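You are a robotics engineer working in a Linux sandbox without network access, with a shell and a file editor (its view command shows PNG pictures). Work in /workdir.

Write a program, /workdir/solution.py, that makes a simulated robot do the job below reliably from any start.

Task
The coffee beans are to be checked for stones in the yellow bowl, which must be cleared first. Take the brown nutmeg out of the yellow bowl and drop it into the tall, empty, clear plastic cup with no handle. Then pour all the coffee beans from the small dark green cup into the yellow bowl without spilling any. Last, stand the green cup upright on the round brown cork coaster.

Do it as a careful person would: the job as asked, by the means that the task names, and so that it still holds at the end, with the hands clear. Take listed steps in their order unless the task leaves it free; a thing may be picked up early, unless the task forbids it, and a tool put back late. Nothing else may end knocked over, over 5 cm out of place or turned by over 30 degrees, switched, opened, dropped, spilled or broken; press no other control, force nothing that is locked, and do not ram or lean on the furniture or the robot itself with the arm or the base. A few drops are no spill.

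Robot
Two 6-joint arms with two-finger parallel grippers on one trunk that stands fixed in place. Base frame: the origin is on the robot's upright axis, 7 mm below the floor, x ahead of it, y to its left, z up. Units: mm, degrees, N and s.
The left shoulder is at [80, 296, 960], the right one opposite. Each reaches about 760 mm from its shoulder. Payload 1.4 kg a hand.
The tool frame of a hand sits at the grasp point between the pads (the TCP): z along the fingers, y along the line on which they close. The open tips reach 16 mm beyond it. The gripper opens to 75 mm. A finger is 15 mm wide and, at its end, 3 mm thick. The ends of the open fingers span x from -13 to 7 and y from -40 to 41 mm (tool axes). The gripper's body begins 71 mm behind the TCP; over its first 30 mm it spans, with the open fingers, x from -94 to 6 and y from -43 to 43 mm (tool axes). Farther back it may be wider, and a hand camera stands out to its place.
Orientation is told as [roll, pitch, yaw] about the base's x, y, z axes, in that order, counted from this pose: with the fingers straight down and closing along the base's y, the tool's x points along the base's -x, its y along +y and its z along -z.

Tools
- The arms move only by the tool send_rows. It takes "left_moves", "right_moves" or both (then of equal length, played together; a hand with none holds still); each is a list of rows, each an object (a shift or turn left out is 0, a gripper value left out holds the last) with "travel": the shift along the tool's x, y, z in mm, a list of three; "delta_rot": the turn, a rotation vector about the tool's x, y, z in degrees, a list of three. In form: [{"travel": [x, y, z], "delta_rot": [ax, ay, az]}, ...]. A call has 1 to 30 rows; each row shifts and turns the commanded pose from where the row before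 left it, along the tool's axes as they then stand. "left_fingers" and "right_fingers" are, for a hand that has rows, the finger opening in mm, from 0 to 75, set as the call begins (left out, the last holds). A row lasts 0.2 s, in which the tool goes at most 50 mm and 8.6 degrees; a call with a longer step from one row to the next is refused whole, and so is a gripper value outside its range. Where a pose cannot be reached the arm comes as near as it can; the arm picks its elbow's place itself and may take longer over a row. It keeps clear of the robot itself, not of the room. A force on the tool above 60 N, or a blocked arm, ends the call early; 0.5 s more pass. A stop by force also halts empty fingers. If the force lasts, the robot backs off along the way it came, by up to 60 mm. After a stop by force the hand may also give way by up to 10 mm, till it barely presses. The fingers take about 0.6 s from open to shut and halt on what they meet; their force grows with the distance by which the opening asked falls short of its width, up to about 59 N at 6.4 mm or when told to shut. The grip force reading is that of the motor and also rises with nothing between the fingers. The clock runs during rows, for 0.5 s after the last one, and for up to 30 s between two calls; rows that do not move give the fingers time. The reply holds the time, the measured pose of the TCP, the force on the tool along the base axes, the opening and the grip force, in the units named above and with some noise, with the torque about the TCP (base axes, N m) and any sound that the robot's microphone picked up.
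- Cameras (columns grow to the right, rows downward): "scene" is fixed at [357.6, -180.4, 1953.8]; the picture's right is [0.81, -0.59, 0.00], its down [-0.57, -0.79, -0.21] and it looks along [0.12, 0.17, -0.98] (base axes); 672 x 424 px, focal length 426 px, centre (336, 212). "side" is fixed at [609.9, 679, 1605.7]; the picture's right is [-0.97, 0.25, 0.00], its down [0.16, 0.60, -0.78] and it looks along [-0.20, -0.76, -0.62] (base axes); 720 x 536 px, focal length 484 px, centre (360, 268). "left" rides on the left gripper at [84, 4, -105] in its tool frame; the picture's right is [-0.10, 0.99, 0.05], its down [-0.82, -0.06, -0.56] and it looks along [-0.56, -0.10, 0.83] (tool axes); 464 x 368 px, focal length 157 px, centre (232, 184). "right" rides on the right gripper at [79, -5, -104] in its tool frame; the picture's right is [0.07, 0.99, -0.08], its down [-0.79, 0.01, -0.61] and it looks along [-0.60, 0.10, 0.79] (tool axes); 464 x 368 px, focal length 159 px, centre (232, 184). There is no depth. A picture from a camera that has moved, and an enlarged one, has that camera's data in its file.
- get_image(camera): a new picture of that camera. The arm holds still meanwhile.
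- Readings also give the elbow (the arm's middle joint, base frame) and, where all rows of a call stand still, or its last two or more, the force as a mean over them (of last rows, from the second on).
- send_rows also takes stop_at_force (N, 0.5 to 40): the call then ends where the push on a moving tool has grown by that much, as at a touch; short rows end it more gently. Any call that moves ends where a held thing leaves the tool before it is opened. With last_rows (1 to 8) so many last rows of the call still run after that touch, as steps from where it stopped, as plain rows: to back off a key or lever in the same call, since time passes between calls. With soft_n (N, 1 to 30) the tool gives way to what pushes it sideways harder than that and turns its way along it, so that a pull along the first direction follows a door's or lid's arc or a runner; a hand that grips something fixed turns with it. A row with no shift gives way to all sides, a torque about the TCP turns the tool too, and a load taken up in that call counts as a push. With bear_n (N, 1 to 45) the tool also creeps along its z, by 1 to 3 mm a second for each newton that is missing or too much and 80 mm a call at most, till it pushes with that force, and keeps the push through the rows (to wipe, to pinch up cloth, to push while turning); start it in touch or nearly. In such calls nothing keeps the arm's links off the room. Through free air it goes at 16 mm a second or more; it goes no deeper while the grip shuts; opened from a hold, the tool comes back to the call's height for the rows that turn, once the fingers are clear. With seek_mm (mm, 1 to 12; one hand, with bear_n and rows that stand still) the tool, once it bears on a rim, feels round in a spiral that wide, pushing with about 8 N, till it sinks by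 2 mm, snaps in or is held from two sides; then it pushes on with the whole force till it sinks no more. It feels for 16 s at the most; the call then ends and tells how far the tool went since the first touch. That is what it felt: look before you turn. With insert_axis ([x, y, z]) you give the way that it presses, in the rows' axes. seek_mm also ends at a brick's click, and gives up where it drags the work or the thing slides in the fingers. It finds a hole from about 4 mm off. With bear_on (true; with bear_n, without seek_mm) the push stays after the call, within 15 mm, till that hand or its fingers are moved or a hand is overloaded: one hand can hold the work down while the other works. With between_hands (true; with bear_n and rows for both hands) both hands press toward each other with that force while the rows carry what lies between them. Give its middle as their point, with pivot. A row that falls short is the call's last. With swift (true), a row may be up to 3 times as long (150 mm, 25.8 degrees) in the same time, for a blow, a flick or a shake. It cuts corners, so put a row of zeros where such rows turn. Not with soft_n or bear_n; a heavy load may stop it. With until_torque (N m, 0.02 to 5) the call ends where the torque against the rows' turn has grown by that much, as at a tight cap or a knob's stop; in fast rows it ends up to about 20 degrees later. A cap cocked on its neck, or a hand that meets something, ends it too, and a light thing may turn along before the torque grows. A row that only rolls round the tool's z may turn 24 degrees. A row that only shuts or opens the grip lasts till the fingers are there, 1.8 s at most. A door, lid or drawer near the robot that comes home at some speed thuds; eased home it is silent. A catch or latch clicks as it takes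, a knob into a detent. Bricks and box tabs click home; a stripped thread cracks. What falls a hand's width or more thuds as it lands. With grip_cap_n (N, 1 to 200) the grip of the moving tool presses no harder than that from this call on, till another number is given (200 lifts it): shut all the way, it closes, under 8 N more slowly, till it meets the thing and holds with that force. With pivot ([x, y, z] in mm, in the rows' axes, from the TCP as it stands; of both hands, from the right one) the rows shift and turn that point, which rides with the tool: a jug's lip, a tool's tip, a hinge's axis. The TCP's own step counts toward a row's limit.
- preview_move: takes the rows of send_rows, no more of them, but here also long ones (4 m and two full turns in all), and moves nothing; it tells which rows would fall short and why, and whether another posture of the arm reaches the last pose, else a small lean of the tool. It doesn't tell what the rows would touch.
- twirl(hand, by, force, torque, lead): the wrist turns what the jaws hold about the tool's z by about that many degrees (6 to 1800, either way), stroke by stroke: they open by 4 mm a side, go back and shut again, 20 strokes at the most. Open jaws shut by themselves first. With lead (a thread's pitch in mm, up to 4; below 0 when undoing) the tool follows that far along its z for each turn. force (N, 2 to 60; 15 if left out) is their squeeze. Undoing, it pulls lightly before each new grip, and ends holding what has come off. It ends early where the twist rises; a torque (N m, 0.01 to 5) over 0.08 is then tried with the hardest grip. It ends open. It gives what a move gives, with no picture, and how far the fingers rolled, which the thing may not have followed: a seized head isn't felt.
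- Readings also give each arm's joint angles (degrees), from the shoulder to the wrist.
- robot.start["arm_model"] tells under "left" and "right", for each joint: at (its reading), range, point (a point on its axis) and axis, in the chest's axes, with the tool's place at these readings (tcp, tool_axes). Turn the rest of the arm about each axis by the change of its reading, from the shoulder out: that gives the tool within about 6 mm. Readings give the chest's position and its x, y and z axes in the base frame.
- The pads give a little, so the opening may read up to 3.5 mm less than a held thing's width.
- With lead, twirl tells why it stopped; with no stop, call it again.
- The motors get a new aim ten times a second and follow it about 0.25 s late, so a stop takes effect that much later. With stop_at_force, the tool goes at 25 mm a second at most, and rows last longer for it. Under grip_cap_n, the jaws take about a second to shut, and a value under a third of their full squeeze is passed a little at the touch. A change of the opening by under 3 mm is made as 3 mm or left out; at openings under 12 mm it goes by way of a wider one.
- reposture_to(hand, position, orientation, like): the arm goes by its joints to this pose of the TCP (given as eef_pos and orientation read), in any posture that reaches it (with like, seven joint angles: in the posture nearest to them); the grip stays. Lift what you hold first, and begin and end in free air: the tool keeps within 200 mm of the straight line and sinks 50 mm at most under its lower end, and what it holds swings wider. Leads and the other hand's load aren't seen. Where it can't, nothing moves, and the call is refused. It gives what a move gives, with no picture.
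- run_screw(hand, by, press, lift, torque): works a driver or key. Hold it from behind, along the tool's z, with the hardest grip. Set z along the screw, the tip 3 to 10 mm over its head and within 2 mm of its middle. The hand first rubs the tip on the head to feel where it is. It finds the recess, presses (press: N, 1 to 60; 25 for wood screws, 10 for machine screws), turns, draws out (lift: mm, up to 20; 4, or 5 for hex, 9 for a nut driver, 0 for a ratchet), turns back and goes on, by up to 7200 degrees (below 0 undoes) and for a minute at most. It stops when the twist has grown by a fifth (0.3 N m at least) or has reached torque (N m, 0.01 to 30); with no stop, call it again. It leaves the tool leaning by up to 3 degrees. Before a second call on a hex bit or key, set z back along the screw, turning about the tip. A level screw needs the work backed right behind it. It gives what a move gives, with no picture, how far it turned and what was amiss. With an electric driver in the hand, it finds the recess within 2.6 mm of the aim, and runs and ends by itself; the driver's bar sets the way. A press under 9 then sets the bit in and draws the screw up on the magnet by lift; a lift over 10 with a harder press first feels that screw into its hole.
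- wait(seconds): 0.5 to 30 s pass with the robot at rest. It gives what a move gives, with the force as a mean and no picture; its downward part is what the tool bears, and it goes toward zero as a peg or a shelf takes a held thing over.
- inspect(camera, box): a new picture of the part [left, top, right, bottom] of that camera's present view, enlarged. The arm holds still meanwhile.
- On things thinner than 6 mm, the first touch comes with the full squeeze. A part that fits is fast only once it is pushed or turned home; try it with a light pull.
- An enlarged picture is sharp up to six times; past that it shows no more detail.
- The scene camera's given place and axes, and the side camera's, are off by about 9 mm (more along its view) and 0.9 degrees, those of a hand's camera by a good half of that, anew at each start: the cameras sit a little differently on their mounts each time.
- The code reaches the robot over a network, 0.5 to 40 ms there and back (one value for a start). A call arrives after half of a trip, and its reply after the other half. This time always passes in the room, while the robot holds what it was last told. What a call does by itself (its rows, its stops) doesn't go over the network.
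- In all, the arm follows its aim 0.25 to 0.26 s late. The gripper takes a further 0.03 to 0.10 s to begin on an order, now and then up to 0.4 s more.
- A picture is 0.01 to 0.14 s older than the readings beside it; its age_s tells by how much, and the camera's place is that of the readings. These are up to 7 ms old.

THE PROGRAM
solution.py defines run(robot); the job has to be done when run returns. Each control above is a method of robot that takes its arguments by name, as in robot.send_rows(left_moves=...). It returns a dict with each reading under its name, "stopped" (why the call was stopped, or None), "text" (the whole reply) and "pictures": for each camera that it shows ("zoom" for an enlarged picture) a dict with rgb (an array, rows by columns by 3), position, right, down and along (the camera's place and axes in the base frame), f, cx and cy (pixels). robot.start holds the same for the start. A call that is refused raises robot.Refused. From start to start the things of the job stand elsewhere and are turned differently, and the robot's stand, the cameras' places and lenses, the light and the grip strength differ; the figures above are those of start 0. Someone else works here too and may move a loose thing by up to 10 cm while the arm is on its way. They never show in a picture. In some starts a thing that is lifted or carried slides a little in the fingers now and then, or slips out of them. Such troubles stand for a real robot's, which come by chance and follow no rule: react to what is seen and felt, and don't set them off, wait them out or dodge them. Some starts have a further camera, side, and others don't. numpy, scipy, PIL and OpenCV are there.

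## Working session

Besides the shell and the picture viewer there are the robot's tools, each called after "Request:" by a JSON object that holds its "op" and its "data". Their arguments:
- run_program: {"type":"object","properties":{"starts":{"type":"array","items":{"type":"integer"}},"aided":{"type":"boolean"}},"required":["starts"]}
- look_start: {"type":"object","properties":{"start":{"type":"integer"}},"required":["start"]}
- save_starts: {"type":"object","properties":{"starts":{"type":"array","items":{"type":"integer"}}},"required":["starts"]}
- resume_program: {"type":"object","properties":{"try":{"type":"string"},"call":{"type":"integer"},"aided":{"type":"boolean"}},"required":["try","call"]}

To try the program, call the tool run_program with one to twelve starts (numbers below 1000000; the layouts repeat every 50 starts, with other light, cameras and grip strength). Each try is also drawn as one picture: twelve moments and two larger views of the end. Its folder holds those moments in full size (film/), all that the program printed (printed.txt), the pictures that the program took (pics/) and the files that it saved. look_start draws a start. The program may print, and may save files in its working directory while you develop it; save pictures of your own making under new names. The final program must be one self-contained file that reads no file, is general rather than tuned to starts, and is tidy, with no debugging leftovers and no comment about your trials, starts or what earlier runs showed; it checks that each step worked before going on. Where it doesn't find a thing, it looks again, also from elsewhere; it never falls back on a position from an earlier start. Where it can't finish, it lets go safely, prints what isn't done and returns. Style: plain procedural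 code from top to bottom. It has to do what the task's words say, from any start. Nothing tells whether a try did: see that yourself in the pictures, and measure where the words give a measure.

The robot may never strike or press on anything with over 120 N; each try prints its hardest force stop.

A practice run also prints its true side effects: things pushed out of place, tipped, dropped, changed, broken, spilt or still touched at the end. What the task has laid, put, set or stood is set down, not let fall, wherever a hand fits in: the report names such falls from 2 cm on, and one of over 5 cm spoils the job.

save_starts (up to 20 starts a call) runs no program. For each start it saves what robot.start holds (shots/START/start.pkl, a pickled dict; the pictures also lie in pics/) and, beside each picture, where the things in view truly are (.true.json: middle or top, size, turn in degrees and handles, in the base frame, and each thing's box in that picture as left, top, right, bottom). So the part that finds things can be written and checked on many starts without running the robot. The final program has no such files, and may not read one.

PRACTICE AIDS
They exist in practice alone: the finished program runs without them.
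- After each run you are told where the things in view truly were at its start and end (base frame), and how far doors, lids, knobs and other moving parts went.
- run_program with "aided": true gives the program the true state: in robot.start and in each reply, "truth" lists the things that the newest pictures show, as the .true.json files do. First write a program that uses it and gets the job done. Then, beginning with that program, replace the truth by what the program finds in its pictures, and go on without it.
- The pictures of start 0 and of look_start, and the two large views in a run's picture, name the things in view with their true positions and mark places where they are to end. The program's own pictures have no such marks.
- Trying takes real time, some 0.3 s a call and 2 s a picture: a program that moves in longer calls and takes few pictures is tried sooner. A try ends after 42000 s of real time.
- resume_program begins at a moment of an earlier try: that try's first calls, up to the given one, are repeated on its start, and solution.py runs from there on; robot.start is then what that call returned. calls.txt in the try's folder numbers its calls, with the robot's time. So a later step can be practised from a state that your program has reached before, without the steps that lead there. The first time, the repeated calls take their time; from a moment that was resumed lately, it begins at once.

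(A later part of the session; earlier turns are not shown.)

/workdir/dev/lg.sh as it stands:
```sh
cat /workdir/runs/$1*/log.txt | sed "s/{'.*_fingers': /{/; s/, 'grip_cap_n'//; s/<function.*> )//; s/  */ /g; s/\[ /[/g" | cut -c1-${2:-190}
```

Request:
{"op": "run_program", "data": {"starts": [1025,1026,1027,1028,1029,1030,1031,1032,1033,1034,1035,1036]}}

```text
start 1025: the program ran to its end; ended at 131 s after 99 calls; force stops 0; side effects: none; picture: runs/025_start1025/film.png
truly, at the start (base frame, mm): nutmeg middle [519.0, -49.0, 896.0], turned -92.0 degrees; shaker cup middle [423.0, -281.0, 958.0], turned 59.0 degrees; coffee bean cup middle [602.0, 158.0, 915.0], turned 125.0 degrees; yellow bowl middle [519.0, -49.0, 913.0], turned -92.0 degrees; coaster middle [464.0, 315.0, 886.0], turned 119.0 degrees; microwave door middle [209.0, -681.0, 1109.0], turned to 0.0 degrees (shut 0.0, open 100.0); microwave stop button middle [-18.0, -655.0, 1017.0], slid to -0.0 (shut 0.0, open 2.0); coffee tin middle [543.0, 521.0, 928.0], turned -75.0 degrees; plate middle [486.0, 334.0, 670.0], turned -52.0 degrees; plate middle [485.0, 334.0, 665.0], turned 38.0 degrees; plate middle [485.0, 334.0, 659.0], turned -126.0 degrees; plate middle [485.0, 335.0, 652.0], turned -28.0 degrees; microwave turntable middle [192.0, -876.0, 1021.0], turned to 0.0 degrees (shut 0.0, open 90.0); tall glass middle [379.0, 154.0, 650.0], turned -56.0 degrees; plate middle [485.0, 334.0, 647.0], turned 125.0 degrees; plate middle [485.0, 334.0, 641.0], turned -103.0 degrees
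truly, at the end (base frame, mm): nutmeg middle [425.0, -298.0, 897.0], turned -27.0 degrees; shaker cup middle [423.0, -281.0, 958.0], turned 59.0 degrees; coffee bean cup middle [461.0, 321.0, 921.0], turned 139.0 degrees; yellow bowl middle [519.0, -49.0, 913.0], turned -92.0 degrees; coaster middle [464.0, 315.0, 886.0], turned 119.0 degrees; microwave door middle [209.0, -681.0, 1109.0], turned to 0.0 degrees (shut 0.0, open 100.0); coffee tin middle [543.0, 521.0, 928.0], turned -75.0 degrees
truly, parts that move: microwave door turns from 0 (shut) to 100 (open) degrees: 0 at the start, 0 to 0 on the way, 0 at the end; microwave stop button slides from 0 (shut) to 2 (open) mm: -0 at the start, -0 to -0 on the way, -0 at the end; microwave turntable turns from 0 (shut) to 90 (open) degrees: 0 at the start, 0 to 0 on the way, 0 at the end; milk frother switch slides from 0 (shut) to 16 (open) mm: 0 at the start, 0 to 0 on the way, 0 at the end; milk frother whisk turns from 0 (shut) to 360 (open) degrees: 0 at the start, 0 to 0 on the way, 0 at the end; coffee maker switch slides from 0 (shut) to 16 (open) mm: 0 at the start, 0 to 0 on the way, 0 at the end

start 1026: the program ran to its end; ended at 192 s after 146 calls; force stops 0; side effects: none; picture: runs/025_start1026/film.png
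truly, at the start (base frame, mm): nutmeg middle [582.0, -157.0, 901.0], turned -91.0 degrees; shaker cup middle [441.0, -226.0, 962.0], turned -96.0 degrees; coffee bean cup middle [665.0, 73.0, 920.0], turned 14.0 degrees; yellow bowl middle [582.0, -157.0, 918.0], turned -91.0 degrees; coaster middle [583.0, 265.0, 890.0], turned 12.0 degrees; coffee tin middle [589.0, 413.0, 933.0], turned -73.0 degrees; plate middle [537.0, 257.0, 675.0], turned -50.0 degrees; glass middle [473.0, -396.0, 635.0], turned 110.0 degrees; plate middle [537.0, 257.0, 670.0], turned 40.0 degrees; plate middle [537.0, 257.0, 663.0], turned -124.0 degrees; plate middle [537.0, 257.0, 657.0], turned -26.0 degrees; glass middle [482.0, -304.0, 635.0], turned 104.0 degrees; plate middle [537.0, 257.0, 651.0], turned 127.0 degrees; plate middle [537.0, 257.0, 646.0], turned -101.0 degrees; plate middle [537.0, 257.0, 640.0], turned 9.0 degrees; plate middle [537.0, 257.0, 635.0], turned -146.0 degrees
truly, at the end (base frame, mm): nutmeg middle [446.0, -207.0, 902.0], turned 125.0 degrees; shaker cup middle [441.0, -226.0, 962.0], turned -96.0 degrees; coffee bean cup middle [586.0, 263.0, 926.0], turned 26.0 degrees; yellow bowl middle [585.0, -155.0, 918.0], turned -90.0 degrees; coaster middle [587.0, 268.0, 890.0], turned 12.0 degrees; coffee tin middle [589.0, 413.0, 933.0], turned -73.0 degrees
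truly, parts that move: milk frother switch slides from 0 (shut) to 16 (open) mm: 0 at the start, 0 to 0 on the way, 0 at the end

start 1027: the program ran to its end; ended at 124 s after 102 calls; force stops 0; side effects: none; picture: runs/025_start1027/film.png
truly, at the start (base frame, mm): nutmeg middle [593.0, -38.0, 898.0], turned -84.0 degrees; shaker cup middle [539.0, -219.0, 959.0], turned 20.0 degrees; coffee bean cup middle [524.0, 189.0, 917.0], turned 22.0 degrees; yellow bowl middle [593.0, -38.0, 915.0], turned -84.0 degrees; coaster middle [446.0, 320.0, 887.0], turned 178.0 degrees; plate middle [494.0, 390.0, 671.0], turned -43.0 degrees; plate middle [494.0, 390.0, 666.0], turned 47.0 degrees; tall glass middle [424.0, 165.0, 652.0], turned 39.0 degrees; plate middle [494.0, 390.0, 660.0], turned -117.0 degrees; plate middle [494.0, 390.0, 654.0], turned -19.0 degrees; plate middle [494.0, 390.0, 648.0], turned 134.0 degrees; plate middle [494.0, 390.0, 643.0], turned -94.0 degrees; coffee tin middle [529.0, 529.0, 929.0], turned -66.0 degrees; plate middle [494.0, 390.0, 637.0], turned 16.0 degrees; glass middle [490.0, -248.0, 632.0], turned 169.0 degrees; plate middle [494.0, 390.0, 631.0], turned -139.0 degrees
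truly, at the end (base frame, mm): nutmeg middle [527.0, -210.0, 898.0], turned -83.0 degrees; shaker cup middle [539.0, -219.0, 959.0], turned 20.0 degrees; coffee bean cup middle [446.0, 321.0, 923.0], turned 37.0 degrees; yellow bowl middle [593.0, -38.0, 915.0], turned -84.0 degrees; coaster middle [446.0, 320.0, 887.0], turned 178.0 degrees; microwave door middle [377.0, -656.0, 1110.0], turned to 0.0 degrees (shut 0.0, open 100.0); microwave time dial middle [126.0, -659.0, 1114.0], turned to -0.0 degrees (shut 0.0, open 330.0); coffee tin middle [529.0, 529.0, 929.0], turned -66.0 degrees; microwave stop button middle [149.0, -665.0, 1018.0], slid to -0.0 (shut 0.0, open 2.0); microwave start button middle [105.0, -670.0, 1018.0], slid to -0.0 (shut 0.0, open 2.0)
truly, parts that move: microwave stop button slides from 0 (shut) to 2 (open) mm: -0 at the start, -0 to -0 on the way, -0 at the end; microwave door turns from 0 (shut) to 100 (open) degrees: 0 at the start, 0 to 0 on the way, 0 at the end; microwave start button slides from 0 (shut) to 2 (open) mm: -0 at the start, -0 to -0 on the way, -0 at the end; microwave time dial turns from 0 (shut) to 330 (open) degrees: -0 at the start, -0 to -0 on the way, -0 at the end; milk frother switch slides from 0 (shut) to 16 (open) mm: 0 at the start, 0 to 0 on the way, 0 at the end; coffee maker switch slides from 0 (shut) to 16 (open) mm: 0 at the start, 0 to 0 on the way, 0 at the end

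start 1028: the program ran to its end; ended at 137 s after 113 calls; force stops 0; side effects: none; picture: runs/025_start1028/film.png
truly, at the start (base frame, mm): nutmeg middle [558.0, 5.0, 891.0], turned -93.0 degrees; shaker cup middle [436.0, -331.0, 953.0], turned 71.0 degrees; coffee bean cup middle [574.0, 140.0, 911.0], turned 36.0 degrees; yellow bowl middle [558.0, 5.0, 909.0], turned -93.0 degrees; coaster middle [611.0, 402.0, 881.0], turned -173.0 degrees; tall glass middle [438.0, 200.0, 645.0], turned -18.0 degrees; glass middle [438.0, -282.0, 626.0], turned 108.0 degrees; plate middle [526.0, 368.0, 665.0], turned -52.0 degrees; plate middle [526.0, 368.0, 660.0], turned 37.0 degrees; glass middle [472.0, -189.0, 626.0], turned 138.0 degrees; plate middle [526.0, 368.0, 654.0], turned -126.0 degrees; plate middle [526.0, 368.0, 648.0], turned -28.0 degrees; plate middle [526.0, 368.0, 642.0], turned 125.0 degrees; plate middle [526.0, 368.0, 636.0], turned -103.0 degrees; ramekin middle [408.0, -402.0, 601.0], turned -84.0 degrees; plate middle [526.0, 368.0, 631.0], turned 6.0 degrees
truly, at the end (base frame, mm): nutmeg middle [419.0, -326.0, 891.0], turned -65.0 degrees; shaker cup middle [436.0, -331.0, 953.0], turned 71.0 degrees; coffee bean cup middle [607.0, 403.0, 917.0], turned -169.0 degrees; yellow bowl middle [558.0, 5.0, 909.0], turned -93.0 degrees; coaster middle [614.0, 406.0, 881.0], turned -173.0 degrees; microwave door middle [242.0, -645.0, 1104.0], turned to 0.0 degrees (shut 0.0, open 100.0)
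truly, parts that move: milk frother switch slides from 0 (shut) to 16 (open) mm: 0 at the start, 0 to 0 on the way, 0 at the end; microwave door turns from 0 (shut) to 100 (open) degrees: 0 at the start, 0 to 0 on the way, 0 at the end; coffee maker switch slides from 0 (shut) to 16 (open) mm: 0 at the start, 0 to 0 on the way, 0 at the end

start 1029: the program ran to its end; ended at 215 s after 179 calls; force stops 0; side effects: none; picture: runs/025_start1029/film.png
truly, at the start (base frame, mm): nutmeg middle [558.0, -63.0, 888.0], turned -96.0 degrees; shaker cup middle [555.0, -265.0, 950.0], turned -110.0 degrees; coffee bean cup middle [697.0, 97.0, 908.0], turned 53.0 degrees; yellow bowl middle [558.0, -63.0, 906.0], turned -96.0 degrees; coaster middle [533.0, 306.0, 878.0], turned -133.0 degrees; glass middle [425.0, -312.0, 623.0], turned 105.0 degrees; glass middle [396.0, -209.0, 623.0], turned 86.0 degrees; ramekin middle [388.0, -430.0, 598.0], turned -88.0 degrees; plate middle [551.0, 332.0, 662.0], turned -55.0 degrees; tall glass middle [521.0, -326.0, 643.0], turned -161.0 degrees; plate middle [551.0, 332.0, 657.0], turned 34.0 degrees; tall glass middle [480.0, 165.0, 643.0], turned -18.0 degrees; plate middle [550.0, 331.0, 651.0], turned -130.0 degrees; plate middle [551.0, 332.0, 645.0], turned -32.0 degrees; tall glass middle [534.0, -232.0, 643.0], turned -14.0 degrees; plate middle [550.0, 332.0, 639.0], turned 121.0 degrees
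truly, at the end (base frame, mm): nutmeg middle [561.0, -244.0, 891.0], turned 66.0 degrees; shaker cup middle [555.0, -265.0, 950.0], turned -110.0 degrees; coffee bean cup middle [539.0, 306.0, 914.0], turned -146.0 degrees; yellow bowl middle [558.0, -62.0, 906.0], turned -96.0 degrees; coaster middle [533.0, 307.0, 878.0], turned -133.0 degrees; microwave door middle [208.0, -664.0, 1101.0], turned to 0.0 degrees (shut 0.0, open 100.0); microwave time dial middle [-37.0, -611.0, 1105.0], turned to -0.0 degrees (shut 0.0, open 330.0); coffee tin middle [620.0, 504.0, 920.0], turned -79.0 degrees
truly, parts that move: milk frother switch slides from 0 (shut) to 16 (open) mm: 0 at the start, 0 to 0 on the way, 0 at the end; microwave door turns from 0 (shut) to 100 (open) degrees: 0 at the start, 0 to 0 on the way, 0 at the end; microwave time dial turns from 0 (shut) to 330 (open) degrees: -0 at the start, -0 to -0 on the way, -0 at the end; coffee maker switch slides from 0 (shut) to 16 (open) mm: 0 at the start, 0 to 0 on the way, 0 at the end

start 1030: the program ran to its end; ended at 170 s after 139 calls; force stops 0; side effects: none; picture: runs/025_start1030/film.png
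truly, at the start (base frame, mm): nutmeg middle [588.0, -164.0, 885.0], turned -87.0 degrees; shaker cup middle [505.0, -320.0, 947.0], turned -170.0 degrees; coffee bean cup middle [607.0, 51.0, 905.0], turned 51.0 degrees; yellow bowl middle [588.0, -164.0, 903.0], turned -87.0 degrees; coaster middle [554.0, 173.0, 875.0], turned -71.0 degrees; coffee tin middle [560.0, 405.0, 917.0], turned -70.0 degrees; plate middle [512.0, 368.0, 659.0], turned -46.0 degrees; plate middle [512.0, 368.0, 654.0], turned 43.0 degrees; plate middle [512.0, 367.0, 648.0], turned -121.0 degrees; plate middle [512.0, 368.0, 642.0], turned -23.0 degrees; glass middle [451.0, -201.0, 620.0], turned 126.0 degrees; plate middle [511.0, 367.0, 636.0], turned 130.0 degrees; glass middle [487.0, -308.0, 620.0], turned 123.0 degrees; plate middle [512.0, 368.0, 630.0], turned -98.0 degrees; tall glass middle [472.0, 162.0, 639.0], turned -18.0 degrees; plate middle [512.0, 368.0, 625.0], turned 12.0 degrees
truly, at the end (base frame, mm): nutmeg middle [499.0, -332.0, 885.0], turned -112.0 degrees; shaker cup middle [505.0, -320.0, 947.0], turned -170.0 degrees; coffee bean cup middle [556.0, 174.0, 911.0], turned 56.0 degrees; yellow bowl middle [590.0, -162.0, 903.0], turned -87.0 degrees; coaster middle [552.0, 174.0, 875.0], turned -72.0 degrees; coffee tin middle [560.0, 405.0, 917.0], turned -70.0 degrees; microwave door middle [329.0, -669.0, 1098.0], turned to 0.0 degrees (shut 0.0, open 100.0); microwave stop button middle [101.0, -664.0, 1006.0], slid to -0.0 (shut 0.0, open 2.0); microwave start button middle [57.0, -666.0, 1006.0], slid to -0.0 (shut 0.0, open 2.0)
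truly, parts that move: microwave door turns from 0 (shut) to 100 (open) degrees: 0 at the start, 0 to 0 on the way, 0 at the end; microwave stop button slides from 0 (shut) to 2 (open) mm: -0 at the start, -0 to -0 on the way, -0 at the end; microwave start button slides from 0 (shut) to 2 (open) mm: -0 at the start, -0 to -0 on the way, -0 at the end; milk frother switch slides from 0 (shut) to 16 (open) mm: 0 at the start, 0 to 0 on the way, 0 at the end; coffee maker switch slides from 0 (shut) to 16 (open) mm: 0 at the start, 0 to 0 on the way, 0 at the end

start 1031: the program ran to its end; ended at 200 s after 158 calls; force stops 0; side effects: none; picture: runs/025_start1031/film.png
truly, at the start (base frame, mm): nutmeg middle [546.0, -141.0, 883.0], turned -95.0 degrees; shaker cup middle [522.0, -391.0, 946.0], turned -158.0 degrees; coffee bean cup middle [666.0, 59.0, 903.0], turned 72.0 degrees; yellow bowl middle [546.0, -141.0, 901.0], turned -95.0 degrees; coaster middle [702.0, 200.0, 874.0], turned 72.0 degrees; coffee tin middle [597.0, 427.0, 916.0], turned -78.0 degrees; plate middle [580.0, 328.0, 658.0], turned -54.0 degrees; plate middle [580.0, 328.0, 653.0], turned 35.0 degrees; tall glass middle [467.0, 172.0, 638.0], turned 16.0 degrees; plate middle [580.0, 328.0, 647.0], turned -129.0 degrees; plate middle [580.0, 328.0, 640.0], turned -30.0 degrees; glass middle [443.0, -327.0, 618.0], turned 93.0 degrees; plate middle [579.0, 328.0, 635.0], turned 123.0 degrees; plate middle [580.0, 328.0, 629.0], turned -106.0 degrees; plate middle [580.0, 328.0, 623.0], turned 4.0 degrees; plate middle [580.0, 328.0, 618.0], turned -151.0 degrees
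truly, at the end (base frame, mm): nutmeg middle [525.0, -402.0, 884.0], turned -131.0 degrees; shaker cup middle [522.0, -391.0, 946.0], turned -158.0 degrees; coffee bean cup middle [707.0, 200.0, 909.0], turned 73.0 degrees; yellow bowl middle [548.0, -141.0, 901.0], turned -96.0 degrees; coaster middle [702.0, 200.0, 874.0], turned 72.0 degrees; microwave door middle [256.0, -673.0, 1096.0], turned to 0.0 degrees (shut 0.0, open 100.0); coffee tin middle [597.0, 427.0, 916.0], turned -78.0 degrees; microwave time dial middle [10.0, -626.0, 1101.0], turned to -0.0 degrees (shut 0.0, open 330.0); microwave stop button middle [31.0, -637.0, 1005.0], slid to -0.0 (shut 0.0, open 2.0); microwave start button middle [-13.0, -633.0, 1005.0], slid to -0.0 (shut 0.0, open 2.0)
truly, parts that move: microwave door turns from 0 (shut) to 100 (open) degrees: 0 at the start, 0 to 0 on the way, 0 at the end; milk frother switch slides from 0 (shut) to 16 (open) mm: 0 at the start, 0 to 0 on the way, 0 at the end; microwave time dial turns from 0 (shut) to 330 (open) degrees: -0 at the start, -0 to -0 on the way, -0 at the end; microwave stop button slides from 0 (shut) to 2 (open) mm: -0 at the start, -0 to -0 on the way, -0 at the end; microwave start button slides from 0 (shut) to 2 (open) mm: -0 at the start, -0 to -0 on the way, -0 at the end; milk frother whisk turns from 0 (shut) to 360 (open) degrees: 0 at the start, 0 to 0 on the way, 0 at the end; coffee maker switch slides from 0 (shut) to 16 (open) mm: 0 at the start, 0 to 0 on the way, 0 at the end

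start 1032: the program ran to its end; ended at 150 s after 112 calls; force stops 0; side effects: none; picture: runs/025_start1032/film.png
truly, at the start (base frame, mm): nutmeg middle [588.0, -86.0, 897.0], turned -89.0 degrees; shaker cup middle [455.0, -337.0, 959.0], turned -58.0 degrees; coffee bean cup middle [501.0, 108.0, 917.0], turned 174.0 degrees; yellow bowl middle [588.0, -86.0, 915.0], turned -89.0 degrees; coaster middle [613.0, 322.0, 887.0], turned 156.0 degrees; tall glass middle [481.0, 219.0, 652.0], turned -19.0 degrees; coffee tin middle [574.0, 483.0, 929.0], turned -71.0 degrees; glass middle [496.0, -260.0, 632.0], turned 139.0 degrees; plate middle [526.0, 423.0, 671.0], turned -48.0 degrees; plate middle [526.0, 423.0, 666.0], turned 42.0 degrees; plate middle [526.0, 423.0, 660.0], turned -122.0 degrees; ramekin middle [464.0, -353.0, 607.0], turned -80.0 degrees; plate middle [526.0, 424.0, 654.0], turned -24.0 degrees; glass middle [490.0, -140.0, 632.0], turned 106.0 degrees; plate middle [525.0, 423.0, 648.0], turned 129.0 degrees; tall glass middle [489.0, 133.0, 652.0], turned 32.0 degrees
truly, at the end (base frame, mm): nutmeg middle [457.0, -339.0, 897.0], turned -33.0 degrees; shaker cup middle [455.0, -337.0, 959.0], turned -58.0 degrees; coffee bean cup middle [616.0, 326.0, 923.0], turned -42.0 degrees; yellow bowl middle [593.0, -81.0, 915.0], turned -88.0 degrees; coaster middle [613.0, 325.0, 887.0], turned 154.0 degrees; microwave door middle [316.0, -608.0, 1110.0], turned to 0.0 degrees (shut 0.0, open 100.0); coffee tin middle [574.0, 483.0, 929.0], turned -71.0 degrees
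truly, parts that move: microwave door turns from 0 (shut) to 100 (open) degrees: 0 at the start, 0 to 0 on the way, 0 at the end; toaster oven door turns from 0 (shut) to 88 (open) degrees: -0 at the start, -0 to -0 on the way, -0 at the end; milk frother switch slides from 0 (shut) to 16 (open) mm: 0 at the start, 0 to 0 on the way, 0 at the end; coffee maker switch slides from 0 (shut) to 16 (open) mm: 0 at the start, 0 to 0 on the way, 0 at the end

start 1033: the program ran to its end; ended at 142 s after 111 calls; force stops 0; side effects: none; picture: runs/025_start1033/film.png
truly, at the start (base frame, mm): nutmeg middle [540.0, -168.0, 899.0], turned -91.0 degrees; shaker cup middle [529.0, -429.0, 961.0], turned 170.0 degrees; coffee bean cup middle [421.0, 12.0, 918.0], turned 127.0 degrees; yellow bowl middle [540.0, -168.0, 916.0], turned -91.0 degrees; coaster middle [538.0, 227.0, 888.0], turned 38.0 degrees; coffee tin middle [548.0, 401.0, 931.0], turned -73.0 degrees; glass middle [399.0, -224.0, 633.0], turned 95.0 degrees; plate middle [497.0, 336.0, 673.0], turned -50.0 degrees; plate middle [497.0, 336.0, 668.0], turned 39.0 degrees; plate middle [497.0, 336.0, 662.0], turned -125.0 degrees; glass middle [453.0, -324.0, 633.0], turned 138.0 degrees; plate middle [497.0, 337.0, 655.0], turned -26.0 degrees; plate middle [497.0, 336.0, 650.0], turned 127.0 degrees; plate middle [497.0, 337.0, 644.0], turned -101.0 degrees; plate middle [497.0, 336.0, 638.0], turned 8.0 degrees; plate middle [497.0, 337.0, 633.0], turned -146.0 degrees
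truly, at the end (base frame, mm): nutmeg middle [541.0, -417.0, 900.0], turned -168.0 degrees; shaker cup middle [529.0, -429.0, 961.0], turned 170.0 degrees; coffee bean cup middle [541.0, 227.0, 924.0], turned 153.0 degrees; yellow bowl middle [540.0, -168.0, 916.0], turned -91.0 degrees; coaster middle [538.0, 227.0, 888.0], turned 38.0 degrees; coffee tin middle [548.0, 401.0, 931.0], turned -73.0 degrees; microwave door middle [248.0, -686.0, 1112.0], turned to 0.0 degrees (shut 0.0, open 100.0)
truly, parts that move: milk frother switch slides from 0 (shut) to 16 (open) mm: 0 at the start, 0 to 0 on the way, 0 at the end; microwave door turns from 0 (shut) to 100 (open) degrees: 0 at the start, 0 to 0 on the way, 0 at the end; coffee maker switch slides from 0 (shut) to 16 (open) mm: 0 at the start, 0 to 0 on the way, 0 at the end; coffee maker lid turns from 0 (shut) to 110 (open) degrees: 105 at the start, 105 to 105 on the way, 105 at the end

start 1034: the program ran to its end; ended at 124 s after 95 calls; force stops 0; side effects: none; picture: runs/025_start1034/film.png
truly, at the start (base frame, mm): nutmeg middle [569.0, -68.0, 900.0], turned -87.0 degrees; shaker cup middle [545.0, -323.0, 961.0], turned 34.0 degrees; coffee bean cup middle [496.0, 81.0, 919.0], turned 76.0 degrees; yellow bowl middle [569.0, -68.0, 917.0], turned -87.0 degrees; coaster middle [451.0, 326.0, 889.0], turned 73.0 degrees; plate middle [501.0, 310.0, 674.0], turned -46.0 degrees; plate middle [501.0, 310.0, 668.0], turned 43.0 degrees; glass middle [445.0, -258.0, 634.0], turned 83.0 degrees; plate middle [501.0, 310.0, 662.0], turned -121.0 degrees; plate middle [501.0, 310.0, 656.0], turned -22.0 degrees; plate middle [500.0, 310.0, 650.0], turned 130.0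 degrees; coffee tin middle [541.0, 501.0, 931.0], turned -70.0 degrees; plate middle [501.0, 310.0, 645.0], turned -98.0 degrees; glass middle [477.0, -345.0, 634.0], turned 114.0 degrees; plate middle [501.0, 310.0, 639.0], turned 12.0 degrees; plate middle [500.0, 310.0, 634.0], turned -143.0 degrees
truly, at the end (base frame, mm): nutmeg middle [535.0, -339.0, 900.0], turned -132.0 degrees; shaker cup middle [545.0, -323.0, 961.0], turned 34.0 degrees; coffee bean cup middle [451.0, 327.0, 925.0], turned 125.0 degrees; yellow bowl middle [569.0, -68.0, 917.0], turned -87.0 degrees; coaster middle [451.0, 326.0, 889.0], turned 73.0 degrees; coffee tin middle [541.0, 501.0, 931.0], turned -70.0 degrees; microwave door middle [318.0, -727.0, 1112.0], turned to 0.0 degrees (shut 0.0, open 100.0)
truly, parts that move: microwave door turns from 0 (shut) to 100 (open) degrees: 0 at the start, 0 to 0 on the way, 0 at the end; milk frother switch slides from 0 (shut) to 16 (open) mm: 0 at the start, 0 to 0 on the way, 0 at the end; coffee maker switch slides from 0 (shut) to 16 (open) mm: 0 at the start, 0 to 0 on the way, 0 at the end

start 1035: the program ran to its end; ended at 353 s after 371 calls; force stops 0; side effects: none; picture: runs/025_start1035/film.png
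truly, at the start (base frame, mm): nutmeg middle [611.0, -141.0, 900.0], turned -84.0 degrees; shaker cup middle [627.0, -428.0, 963.0], turned 165.0 degrees; coffee bean cup middle [668.0, 64.0, 921.0], turned 126.0 degrees; yellow bowl middle [611.0, -141.0, 919.0], turned -84.0 degrees; coaster middle [701.0, 276.0, 891.0], turned -65.0 degrees; coffee tin middle [553.0, 426.0, 933.0], turned -67.0 degrees; plate middle [505.0, 405.0, 675.0], turned -43.0 degrees; plate middle [505.0, 405.0, 670.0], turned 46.0 degrees; tall glass middle [476.0, 197.0, 655.0], turned -15.0 degrees; plate middle [505.0, 405.0, 664.0], turned -118.0 degrees; glass middle [488.0, -260.0, 636.0], turned 142.0 degrees; plate middle [505.0, 405.0, 658.0], turned -19.0 degrees; plate middle [504.0, 405.0, 652.0], turned 133.0 degrees; plate middle [505.0, 405.0, 646.0], turned -95.0 degrees; plate middle [505.0, 405.0, 641.0], turned 15.0 degrees; plate middle [504.0, 405.0, 635.0], turned -140.0 degrees
truly, at the end (base frame, mm): nutmeg middle [630.0, -439.0, 900.0], turned 78.0 degrees; shaker cup middle [627.0, -428.0, 963.0], turned 165.0 degrees; coffee bean cup middle [464.0, 114.0, 921.0], turned 98.0 degrees; yellow bowl middle [611.0, -141.0, 919.0], turned -84.0 degrees; coaster middle [701.0, 276.0, 891.0], turned -65.0 degrees; microwave door middle [377.0, -640.0, 1114.0], turned to 0.0 degrees (shut 0.0, open 100.0); coffee tin middle [553.0, 426.0, 933.0], turned -67.0 degrees
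truly, parts that move: microwave door turns from 0 (shut) to 100 (open) degrees: 0 at the start, 0 to 0 on the way, 0 at the end; milk frother switch slides from 0 (shut) to 16 (open) mm: 0 at the start, 0 to 0 on the way, 0 at the end; milk frother whisk turns from 0 (shut) to 360 (open) degrees: 0 at the start, 0 to 0 on the way, 0 at the end; coffee maker switch slides from 0 (shut) to 16 (open) mm: 0 at the start, 0 to 0 on the way, 0 at the end; coffee maker lid turns from 0 (shut) to 110 (open) degrees: 105 at the start, 105 to 105 on the way, 105 at the end; microwave stop button slides from 0 (shut) to 2 (open) mm: -0 at the start, -0 to -0 on the way, -0 at the end
Not done: standing the green cup on the coaster

start 1036: the program ran to its end; ended at 205 s after 169 calls; force stops 0; side effects: none; picture: runs/025_start1036/film.png
truly, at the start (base frame, mm): nutmeg middle [568.0, -198.0, 895.0], turned -96.0 degrees; shaker cup middle [526.0, -451.0, 956.0], turned -16.0 degrees; coffee bean cup middle [717.0, -36.0, 914.0], turned 173.0 degrees; yellow bowl middle [568.0, -198.0, 912.0], turned -96.0 degrees; coaster middle [578.0, 148.0, 884.0], turned 58.0 degrees; glass middle [423.0, -337.0, 629.0], turned 83.0 degrees; glass middle [445.0, -242.0, 629.0], turned 108.0 degrees; coffee tin middle [631.0, 369.0, 927.0], turned -79.0 degrees; ramekin middle [408.0, -453.0, 604.0], turned -88.0 degrees; tall glass middle [538.0, -361.0, 649.0], turned -177.0 degrees; plate middle [575.0, 309.0, 669.0], turned -56.0 degrees; plate middle [574.0, 309.0, 664.0], turned 34.0 degrees; glass middle [472.0, -154.0, 629.0], turned 61.0 degrees; plate middle [574.0, 308.0, 657.0], turned -130.0 degrees; plate middle [575.0, 309.0, 651.0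], turned -32.0 degrees; plate middle [574.0, 308.0, 645.0], turned 121.0 degrees
truly, at the end (base frame, mm): nutmeg middle [503.0, -450.0, 895.0], turned -70.0 degrees; shaker cup middle [526.0, -451.0, 956.0], turned -16.0 degrees; coffee bean cup middle [583.0, 147.0, 920.0], turned -152.0 degrees; yellow bowl middle [568.0, -198.0, 912.0], turned -96.0 degrees; coaster middle [581.0, 147.0, 884.0], turned 58.0 degrees; microwave door middle [227.0, -685.0, 1107.0], turned to 0.0 degrees (shut 0.0, open 100.0); coffee tin middle [631.0, 369.0, 927.0], turned -79.0 degrees
truly, parts that move: milk frother switch slides from 0 (shut) to 16 (open) mm: 0 at the start, 0 to 0 on the way, 0 at the end; microwave door turns from 0 (shut) to 100 (open) degrees: 0 at the start, 0 to 0 on the way, 0 at the end; milk frother whisk turns from 0 (shut) to 360 (open) degrees: 0 at the start, 0 to 0 on the way, 0 at the end; coffee maker switch slides from 0 (shut) to 16 (open) mm: 0 at the start, 0 to 0 on the way, 0 at the end
```

```bash
cd /workdir/dev && python3 an2.py 025
```

```text
1025 | takeLp; pour; off8
1026 | takeLr; takeLp; pour; off2
1027 | #18 shaker jump 16; #46 nutmeg_in_shaker()=F; #56 find(nutmeg)=N; takeLp; pour; off2
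1028 | #49 nutmeg_in_shaker()=F; #59 find(nutmeg)=N; takeLp; pour; #106 e[2,3,13]; off3
1029 | takeLr; takeLp; #126 w66.0>64.6; #133 w64.3>63.2; pour; #137 w63.2>62.6; #140 slid[8,-11,0,0]; off13; takeLr; off10
1030 | takeLr; takeLp; pour; off7
1031 | takeLr; takeLp; #101 w69.0>68.3; #108 w68.3>67.1; pour; takeLr; off7
1032 | takeLp; #82 w68.5>67.6; #87 w67.6>66.7; pour; #95 w66.7>65.1; #105 e[4,2,12]; off7
1033 | takeLp; pour; off6
1034 | #64 w67.7>66.7; takeLp; #66 w66.7>65.3; pour; off3
1035 | takeLr; takeLp; pour; off22; takeLr; #163 find(coaster)=N; #163 approach(left,coaster,=N; #163 set_cup_down()=F; #175 find(coaster)=N; off24; takeLr; #222 find(coaster)=N; #222 approach(left,coaster,=N; #222 set_cup_down()=F; #234 find(coaster)=N; off24; takeLr; #283 find(coaster)=N; #283 approach(left,coaster,=N; #283 set_cup_down()=F; #295 find(coaster)=N; off30; takeLr; #344 find(coaster)=N; #344 approach(left,coaster,=N; #344 set_cup_down()=F; #356 find(coaster)=N; #369 stand_cup()=F
1036 | #50 nutmeg_in_shaker()=F; #60 find(nutmeg)=N; takeRr; takeRp; pour; #127 e[2,-2,11]; #128 e[3,-2,15]; #129 e[3,-2,14]; #141 cup jump 58; takeLr; off5
```

```bash
cd /workdir/dev && wc -l *.py && sh lg.sh 025_start1035 220 | tail -150
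```

```text
   287 act.py
    11 an.py
    27 an2.py
    37 calib.py
    10 common.py
    34 e2.py
    41 e3.py
    17 e4.py
    10 e5.py
     4 ed.py
    39 exp_base.py
    12 fr.py
    15 fr2.py
    26 fr3.py
    66 harness.py
   112 kin.py
     9 mont.py
    22 off.py
    10 part.py
   309 plan.py
    21 reg.py
    45 search.py
    11 sel.py
    17 shape.py
     6 show.py
    21 stats.py
   509 steps.py
   306 steps_old.py
    15 t10.py
    12 t11.py
    13 t12.py
    19 t13.py
     5 t14.py
    10 t15.py
    18 t16.py
    10 t17.py
    16 t18.py
    20 t19.py
    10 t2.py
    12 t3.py
    14 t4.py
    12 t5.py
     8 t6.py
    12 t7.py
    10 t7b.py
    11 t8.py
     9 t9.py
    20 t_scene.py
   331 vis.py
  2621 total
#258 l t270 n5 [464 124 967] e [2 -1 -1] q [23 11 101 28 88 -2] F 2 w 74.9 
#259 LOOK left cup(0.80)[489.6 100.1]x0.995 z 882.2 err [0.2 -0.3 0.4 -3.6 -9.7 -1.5] [5]
#260 l t271 n1 [464 124 967] e [2 -1 -2] q [23 11 101 28 88 -2] F 3 w 74.9 
#261 l t272 n1 [461 125 967] e [1 0 -2] q [23 11 102 28 88 -2] F 3 w 74.9 
#262 l t273 n5 [489 112 929] e [-1 0 -3] q [23 19 100 21 88 -1] F 8 w 74.9 
#263 LOOK left cup(1.14)[490. 100.4]x0.995 z 882.1 err [0.3 -0.2 0.3 -4.5 -9.9 -0.3] [5]
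#264 l t274 n1 [491 113 927] e [0 1 -3] q [23 19 100 21 88 -1] F 4 w 74.9 
#265 l t275 n1 [491 112 930] e [0 1 -3] q [23 19 100 22 88 -1] F 2 w 74.9 
#266 l t277 n5 [491 112 930] e [0 1 -3] q [23 19 100 21 88 -1] F 1 w 68.8 0 
#267 l t278 n3 [493 113 956] e [2 1 -2] q [23 18 95 27 88 -1] F 3 w 68.8 
 == measure_held_cup () -> True [26.2 0. 39.5 -35. 0. -45. ] 0.1s
 == take_cup (left,[27.8 0. 39.3 -0.6 0. -0.8]) -> True 1.1s
#269 l t280 n4 [473 130 994] e [1 1 -1] q [22 14 91 37 87 -3] F 6 w 68.8 
 == travel (left,[467.9 119.3 995.3],arr) -> True 0.4s
#270 LOOK scene z 882.1 err [-1.6 0.2 0.7 -2.1 12.1 9.2] []
#271 LOOK left z 882.1 err [0.3 -0.2 0.3 -4.5 -9.9 -0.3] []
#272 LOOK scene z 882.1 err [-1.6 0.2 0.7 -2.1 12.1 9.2] []
#273 LOOK scene bowl(0.98)[610.7 -152.2]x1.002 z 882.1 err [-1.6 0.2 0.7 -2.1 12.1 9.2] [8]
#274 LOOK scene bowl(0.98)[610.9 -152.1]x1.002 z 882.1 err [-1.6 0.2 0.7 -2.2 12.1 9.2] [5]
#275 LOOK scene bowl(0.99)[611.1 -151.9]x1.002 z 882.0 err [-1.6 0.2 0.7 -2.2 12.1 9.2] [4]
#276 LOOK scene bowl(0.95)[611.4 -152.1]x1.003 z 882.0 err [-1.6 0.2 0.7 -2.2 12.1 9.2] [3]
#277 LOOK side z 882.0 err [0.3 0.5 -0.2 3.5 -3.3 -14.9] []
#278 LOOK side bowl(0.76)[611.1 -152.3]x1.003 z 882.2 err [0.3 0.5 -0.2 3.8 -3.4 -15.7] [10]
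#279 LOOK side bowl(0.83)[611.1 -151.9]x1.002 z 882.2 err [0.3 0.5 -0.2 3.7 -3.5 -15.8] [7]
#280 LOOK side bowl(0.80)[611.2 -151.7]x1.002 z 882.2 err [0.3 0.5 -0.2 3.8 -3.5 -15.9] [6]
#281 LOOK side z 882.2 err [0.3 0.5 -0.2 3.8 -3.5 -15.9] []
#282 LOOK right bowl(1.10)[611.7 -152.3]x1.002 z 882.3 err [-0.3 1.4 1.6 -23.4 -21.1 17.4] [7]
#283 LOOK left z 882.3 err [0.3 -0.2 0.3 -4.7 -9.6 -0. ] []
 == find (coaster) -> None 2.6s
 == approach (left,coaster,f) -> None 3.3s
 == set_cup_down () -> False 3.3s
#284 LOOK scene z 882.3 err [-1.6 0.2 0.7 -2.3 12. 9.2] []
#285 LOOK scene bowl(0.98)[610.4 -152. ]x1.002 z 882.3 err [-1.6 0.2 0.7 -2.2 12. 9.2] [8]
#286 LOOK scene bowl(0.98)[610.7 -151.8]x1.002 z 882.3 err [-1.6 0.2 0.7 -2.2 12. 9.2] [5]
#287 LOOK scene bowl(0.99)[610.8 -151.7]x1.002 z 882.3 err [-1.6 0.2 0.7 -2.3 12. 9.2] [7]
#288 LOOK scene bowl(0.96)[611.2 -151.8]x1.002 z 882.3 err [-1.6 0.2 0.7 -2.3 12. 9.2] [3]
#289 LOOK side z 882.3 err [0.3 0.5 -0.2 3.8 -3.4 -15.9] []
#290 LOOK side bowl(0.77)[610.8 -151.9]x1.002 z 882.4 err [0.4 0.5 -0.2 4. -3.4 -16.5] [9]
#291 LOOK side bowl(0.83)[611. -151.7]x1.001 z 882.4 err [0.4 0.5 -0.2 4. -3.5 -16.6] [6]
#292 LOOK side bowl(0.76)[611.1 -151.8]x1.001 z 882.4 err [0.4 0.5 -0.2 3.9 -3.6 -16.5] [4]
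#293 LOOK side z 882.4 err [0.4 0.5 -0.2 3.9 -3.6 -16.5] []
#294 LOOK right bowl(1.09)[611.3 -152. ]x1.001 z 882.4 err [-0.3 1.5 1.7 -24.5 -21.3 18.7] [6]
#295 LOOK left z 882.4 err [0.3 -0.2 0.4 -4.7 -9.4 0.1] []
 == find (coaster) -> None 2.6s
#296 r t288 n10 [270 -301 1100] e [0 -1 0] q [-7 -18 92 85 72 -38] F 3 w 41.9 
 == travel (right,[245.4 -321.3 1118.9],arr) -> True 0.2s
#297 LOOK scene coaster(1.04)[699.6 260.8]x0.921 z 882.4 err [-1.6 0.2 0.7 -2.2 11.9 9.2] [4]
 == find (coaster) -> . 0.3s
 == choose_stopover (left,[26.2 0. 39.5 -0.6 0. -0.8],list16) -> (14.70,[464. 104. 882.4]) 2.0s
#298 l t292 n2 [467 114 990] e [2 -1 0] q [24 14 93 36 89 -1] F 3 w 68.8 
 == travel (left,[460.7 105.5 989.7],arr) -> True 0.4s
#299 LOOK scene bowl(0.96)[611.2 -151.7]x1.001 z 882.4 err [-1.6 0.2 0.7 -2.2 11.9 9.2] [3]
#300 LOOK left coaster(0.99)[699.8 260.6]x0.925 z 882.4 err [0.3 -0.3 0.5 -5. -8.3 -0.1] [7]
 == measure_held_cup () -> True [26.2 0. 41.1 -36.1 0. -44.1] 0.1s
 == approach (left,bowl,f) -> {cost:2.86,goal:([458.8 106.4 930.8],arr),start:([458.8 106.4 990.8],arr)} 0.8s
#302 l t294 n3 [467 112 953] e [3 -3 4] q [24 14 102 25 89 -1] F 4 w 68.8 
#303 l t294 n1 [464 114 948] e [2 -3 1] q [24 13 103 24 89 -1] F 8 w 68.8 
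#304 l t296 n5 [463 115 929] e [1 -2 0] q [24 14 107 20 89 -1] F 2 w 68.8 
#305 l t297 n2 [464 115 929] e [2 -2 4] q [24 14 107 19 89 -1] F 3 w 68.8 
#306 l t298 n3 [464 115 929] e [2 -2 4] q [24 14 107 19 89 -1] F 1 w 74.9 75 
#307 l t300 n7 [433 129 966] e [-1 0 -6] q [24 5 108 27 89 -1] F 3 w 74.9 
#308 l t302 n3 [430 130 1012] e [1 -1 -3] q [24 3 100 37 89 -1] F 4 w 74.9 
#309 LOOK left cup(0.94)[460.2 103.5]x0.996 coaster(0.99)[699.7 260.6]x0.922 z 882.3 err [0.3 -0.4 0.5 -4.9 -8.3 -0.8] [14]
 == lower_and_let_go (0.00) -> True 0.3s
 == set_cup_down ([464. 104. 882.4]) -> True 1.0s
#310 l t305 n14 [270 300 1099] e [1 0 -1] q [0 -22 95 80 90 0] F 1 w 74.9 
 == travel (left,[265. 291.7 1099.4],arr) -> True 0.3s
#311 r t308 n10 [270 -302 1100] e [0 -1 -1] q [0 -22 95 80 90 -1] F 3 w 41.9 
 == travel (right,[245.3 -321.3 1118.8],arr) -> True 0.2s
#312 LOOK scene cup(0.88)[461.9 101.5]x0.996 coaster(1.05)[699.8 260.9]x0.922 z 882.3 err [-1.6 0.2 0.7 -2. 11.9 9.4] [7]
 == find (cup) -> . 0.3s
#313 LOOK scene cup(0.86)[461.4 101.6]x0.996 z 882.3 err [-1.6 0.2 0.7 -2.3 12.1 9.4] [5]
#314 LOOK side cup(0.92)[461. 102.6]x0.997 z 882.2 err [0.3 0.5 -0.2 3.4 -3.2 -16.1] [7]
 == off_centre () -> 30.81 0.5s
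 == choose_grip (list16) -> (11.03,left,[27.8 0. 39.3 -0.6 0. -0.8]) 0.1s
#315 l t310 n2 [270 300 1099] e [1 0 -1] q [0 -22 95 80 90 0] F 1 w 74.9 75 
#316 l t314 n14 [430 126 1007] e [0 -3 0] q [25 4 101 36 89 -1] F 1 w 74.9 
 == travel (left,[425.3 119.3 1007.4],arr) -> True 0.3s
#317 LOOK scene cup(0.95)[461.5 101.8]x0.997 z 882.2 err [-1.6 0.2 0.7 -2.1 11.9 9.5] [5]
#318 LOOK left cup(0.96)[461.3 101.7]x0.997 z 882.2 err [0.2 -0.4 0.7 -3.5 -9.7 -0.6] [8]
 == approach (left,cup,f) -> {cost:2.98,goal:([457.7 103.4 930.2],arr),start:([425.7 118.3 1007.3],arr)} 0.8s
#319 l t316 n5 [433 124 967] e [0 -3 -1] q [25 5 108 27 89 -1] F 1 w 74.9 
#320 LOOK left cup(0.83)[461.4 101.6]x0.997 z 882.2 err [0.3 -0.4 0.8 -3.3 -9.9 -1.2] [4]
#321 l t316 n1 [432 124 966] e [-1 -3 -3] q [25 5 108 27 89 -1] F 2 w 74.9 
#322 l t317 n1 [433 126 968] e [-1 -2 -2] q [25 5 108 28 89 -1] F 2 w 74.9 
#323 l t319 n5 [462 112 930] e [0 -1 -2] q [25 14 107 20 89 -1] F 5 w 74.9 
#324 LOOK left cup(1.28)[462. 101.6]x0.997 z 882.1 err [0.3 -0.3 0.7 -4.5 -9.7 0.1] [5]
#325 l t320 n1 [464 112 929] e [1 -1 -1] q [25 14 107 19 89 0] F 5 w 74.9 
#326 l t320 n1 [464 112 930] e [2 -1 -1] q [25 14 107 19 89 0] F 5 w 74.9 
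#327 l t322 n5 [463 113 929] e [1 -1 -2] q [25 14 107 19 89 0] F 3 w 68.5 0 
#328 l t323 n3 [463 111 956] e [0 -2 -1] q [25 12 102 25 90 0] F 2 w 68.5 
 == measure_held_cup () -> True [26.9 0. 38.1 -35.6 0. -44.5] 0.1s
 == take_cup (left,[27.8 0. 39.3 -0.6 0. -0.8]) -> True 1.1s
#330 l t325 n4 [439 128 993] e [1 -4 -2] q [24 6 101 34 88 -1] F 4 w 68.5 
 == travel (left,[433.6 121.8 994.7],arr) -> True 0.4s
#331 LOOK scene z 882.1 err [-1.6 0.2 0.7 -2.1 11.9 9.6] []
#332 LOOK left z 882.1 err [0.3 -0.3 0.7 -4.5 -9.7 0.1] []
#333 LOOK scene z 882.1 err [-1.6 0.2 0.7 -2.1 11.9 9.6] []
#334 LOOK scene bowl(0.98)[611. -152.]x1.002 z 882.1 err [-1.6 0.2 0.7 -2.2 11.9 9.6] [6]
#335 LOOK scene bowl(0.99)[611.3 -151.9]x1.002 z 882.1 err [-1.6 0.2 0.7 -2.2 11.8 9.6] [5]
#336 LOOK scene bowl(0.98)[611.6 -151.8]x1.002 z 882.1 err [-1.6 0.2 0.7 -2.3 11.8 9.6] [7]
#337 LOOK scene bowl(0.95)[612. -151.9]x1.002 z 882.1 err [-1.6 0.2 0.7 -2.3 11.8 9.6] [4]
#338 LOOK side z 882.1 err [0.3 0.5 -0.2 3.6 -3.2 -15.9] []
#339 LOOK side bowl(0.77)[611.4 -151.9]x1.002 z 882.2 err [0.3 0.5 -0.2 3.8 -3.2 -16.2] [8]
#340 LOOK side bowl(0.76)[611.6 -151.8]x1.001 z 882.2 err [0.3 0.5 -0.2 3.8 -3.2 -16.2] [6]
#341 LOOK side bowl(0.70)[611.7 -151.9]x1.001 z 882.2 err [0.3 0.5 -0.2 3.9 -3.2 -16.3] [5]
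#342 LOOK side z 882.2 err [0.3 0.5 -0.2 3.9 -3.2 -16.3] []
#343 LOOK right bowl(1.21)[612.6 -152.2]x1.001 z 882.3 err [-0.3 1.8 1.8 -25.7 -22.3 20.1] [10]
#344 LOOK left z 882.3 err [0.3 -0.3 0.7 -4.7 -9.5 0.3] []
 == find (coaster) -> None 2.7s
 == approach (left,coaster,f) -> None 3.5s
 == set_cup_down () -> False 3.5s
#345 LOOK scene z 882.3 err [-1.6 0.2 0.7 -2.4 11.7 9.4] []
#346 LOOK scene bowl(0.98)[611.2 -151.9]x1.001 z 882.3 err [-1.6 0.2 0.7 -2.3 11.6 9.5] [7]
#347 LOOK scene bowl(0.99)[611.3 -151.7]x1.001 z 882.3 err [-1.6 0.2 0.7 -2.4 11.6 9.5] [5]
#348 LOOK scene bowl(0.98)[611.4 -151.6]x1.001 z 882.2 err [-1.6 0.2 0.7 -2.4 11.6 9.4] [7]
#349 LOOK scene bowl(0.96)[611.7 -151.5]x1.001 z 882.2 err [-1.6 0.2 0.7 -2.4 11.6 9.4] [3]
#350 LOOK side z 882.2 err [0.3 0.5 -0.2 3.8 -3.1 -16.3] []
#351 LOOK side bowl(0.77)[611.2 -151.6]x1.001 z 882.3 err [0.3 0.5 -0.2 4. -3.1 -16.6] [5467, 80, 9, 9, 4947, 4932, 72, 80]
#352 LOOK side bowl(0.76)[611.4 -151.6]x1.000 z 882.3 err [0.3 0.5 -0.2 4. -3.1 -16.6] [6]
#353 LOOK side bowl(0.71)[611.7 -151.8]x1.000 z 882.3 err [0.3 0.5 -0.2 4. -3.1 -16.7] [5]
#354 LOOK side z 882.3 err [0.3 0.5 -0.2 4. -3.1 -16.7] []
#355 LOOK right bowl(1.19)[612.2 -151.2]x0.999 z 882.4 err [-0.2 2.1 1.7 -28.5 -23.6 22.4] [11]
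#356 LOOK left z 882.4 err [0.3 -0.3 0.7 -4.7 -9.4 0.4] []
 == find (coaster) -> None 2.7s
#357 r t334 n10 [270 -300 1100] e [0 0 0] q [-6 -18 92 85 73 -38] F 3 w 41.9 
 == travel (right,[241.4 -323.6 1122.6],arr) -> True 0.2s
#358 LOOK scene coaster(0.64)[699.9 260.6]x0.921 z 882.4 err [-1.6 0.2 0.6 -2.4 11.4 9.3] [5]
 == find (coaster) -> . 0.2s
 == choose_stopover (left,[26.9 0. 38.1 -0.6 0. -0.8],list16) -> (15.31,[464. 104. 882.4]) 2.1s
#359 l t338 n3 [466 114 986] e [0 -1 -3] q [24 13 94 34 89 -1] F 9 w 68.5 
 == travel (left,[461.5 105.2 988.9],arr) -> True 0.4s
#360 LOOK scene bowl(0.96)[611.6 -151.5]x1.000 z 882.4 err [-1.6 0.2 0.7 -2.4 11.5 9.3] [4]
#361 LOOK left coaster(0.99)[699.8 260.7]x0.916 z 882.4 err [0.3 -0.2 0.7 -5. -9.6 -0. ] [4]
 == measure_held_cup () -> True [26.4 0. 39.3 -36.4 0. -43.9] 0.1s
 == approach (left,bowl,f) -> {cost:2.79,goal:([459.7 106. 929.5],arr),start:([459.7 106. 989.5],arr)} 0.8s
#363 l t339 n3 [465 113 949] e [1 -2 2] q [24 13 104 23 89 -1] F 2 w 68.5 
#364 l t341 n5 [466 115 929] e [2 -1 1] q [24 14 107 19 89 -1] F 2 w 68.5 
#365 l t342 n2 [468 114 929] e [3 -1 5] q [24 14 107 18 89 -1] F 4 w 68.5 
#366 l t343 n3 [468 114 929] e [3 -2 5] q [24 14 107 18 89 -1] F 0 w 74.9 75 
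#367 l t345 n7 [439 126 967] e [0 -1 -4] q [24 6 108 26 89 -1] F 2 w 74.9 
#368 l t346 n3 [433 130 1010] e [1 0 -5] q [24 3 101 35 89 -1] F 4 w 74.9 
#369 LOOK left cup(0.96)[463.8 103.2]x0.998 coaster(1.00)[699.7 261. ]x0.918 z 882.3 err [0.3 -0.3 0.7 -4.6 -9.7 -0.5] [11]
 == lower_and_let_go (0.00) -> True 0.3s
 == set_cup_down ([464. 104. 882.4]) -> True 1.1s
 == stand_cup () -> False 51.5s
#370 l t350 n14 [270 300 1100] e [0 0 0] q [0 -21 94 80 90 0] F 2 w 74.9 
 == travel (left,[265.3 290.3 1099.7],arr) -> True 0.3s
#371 r t353 n10 [269 -301 1099] e [-1 -1 -2] q [0 -22 95 80 90 0] F 5 w 41.9 
 == travel (right,[241.2 -323.7 1122.6],arr) -> True 0.3s
```

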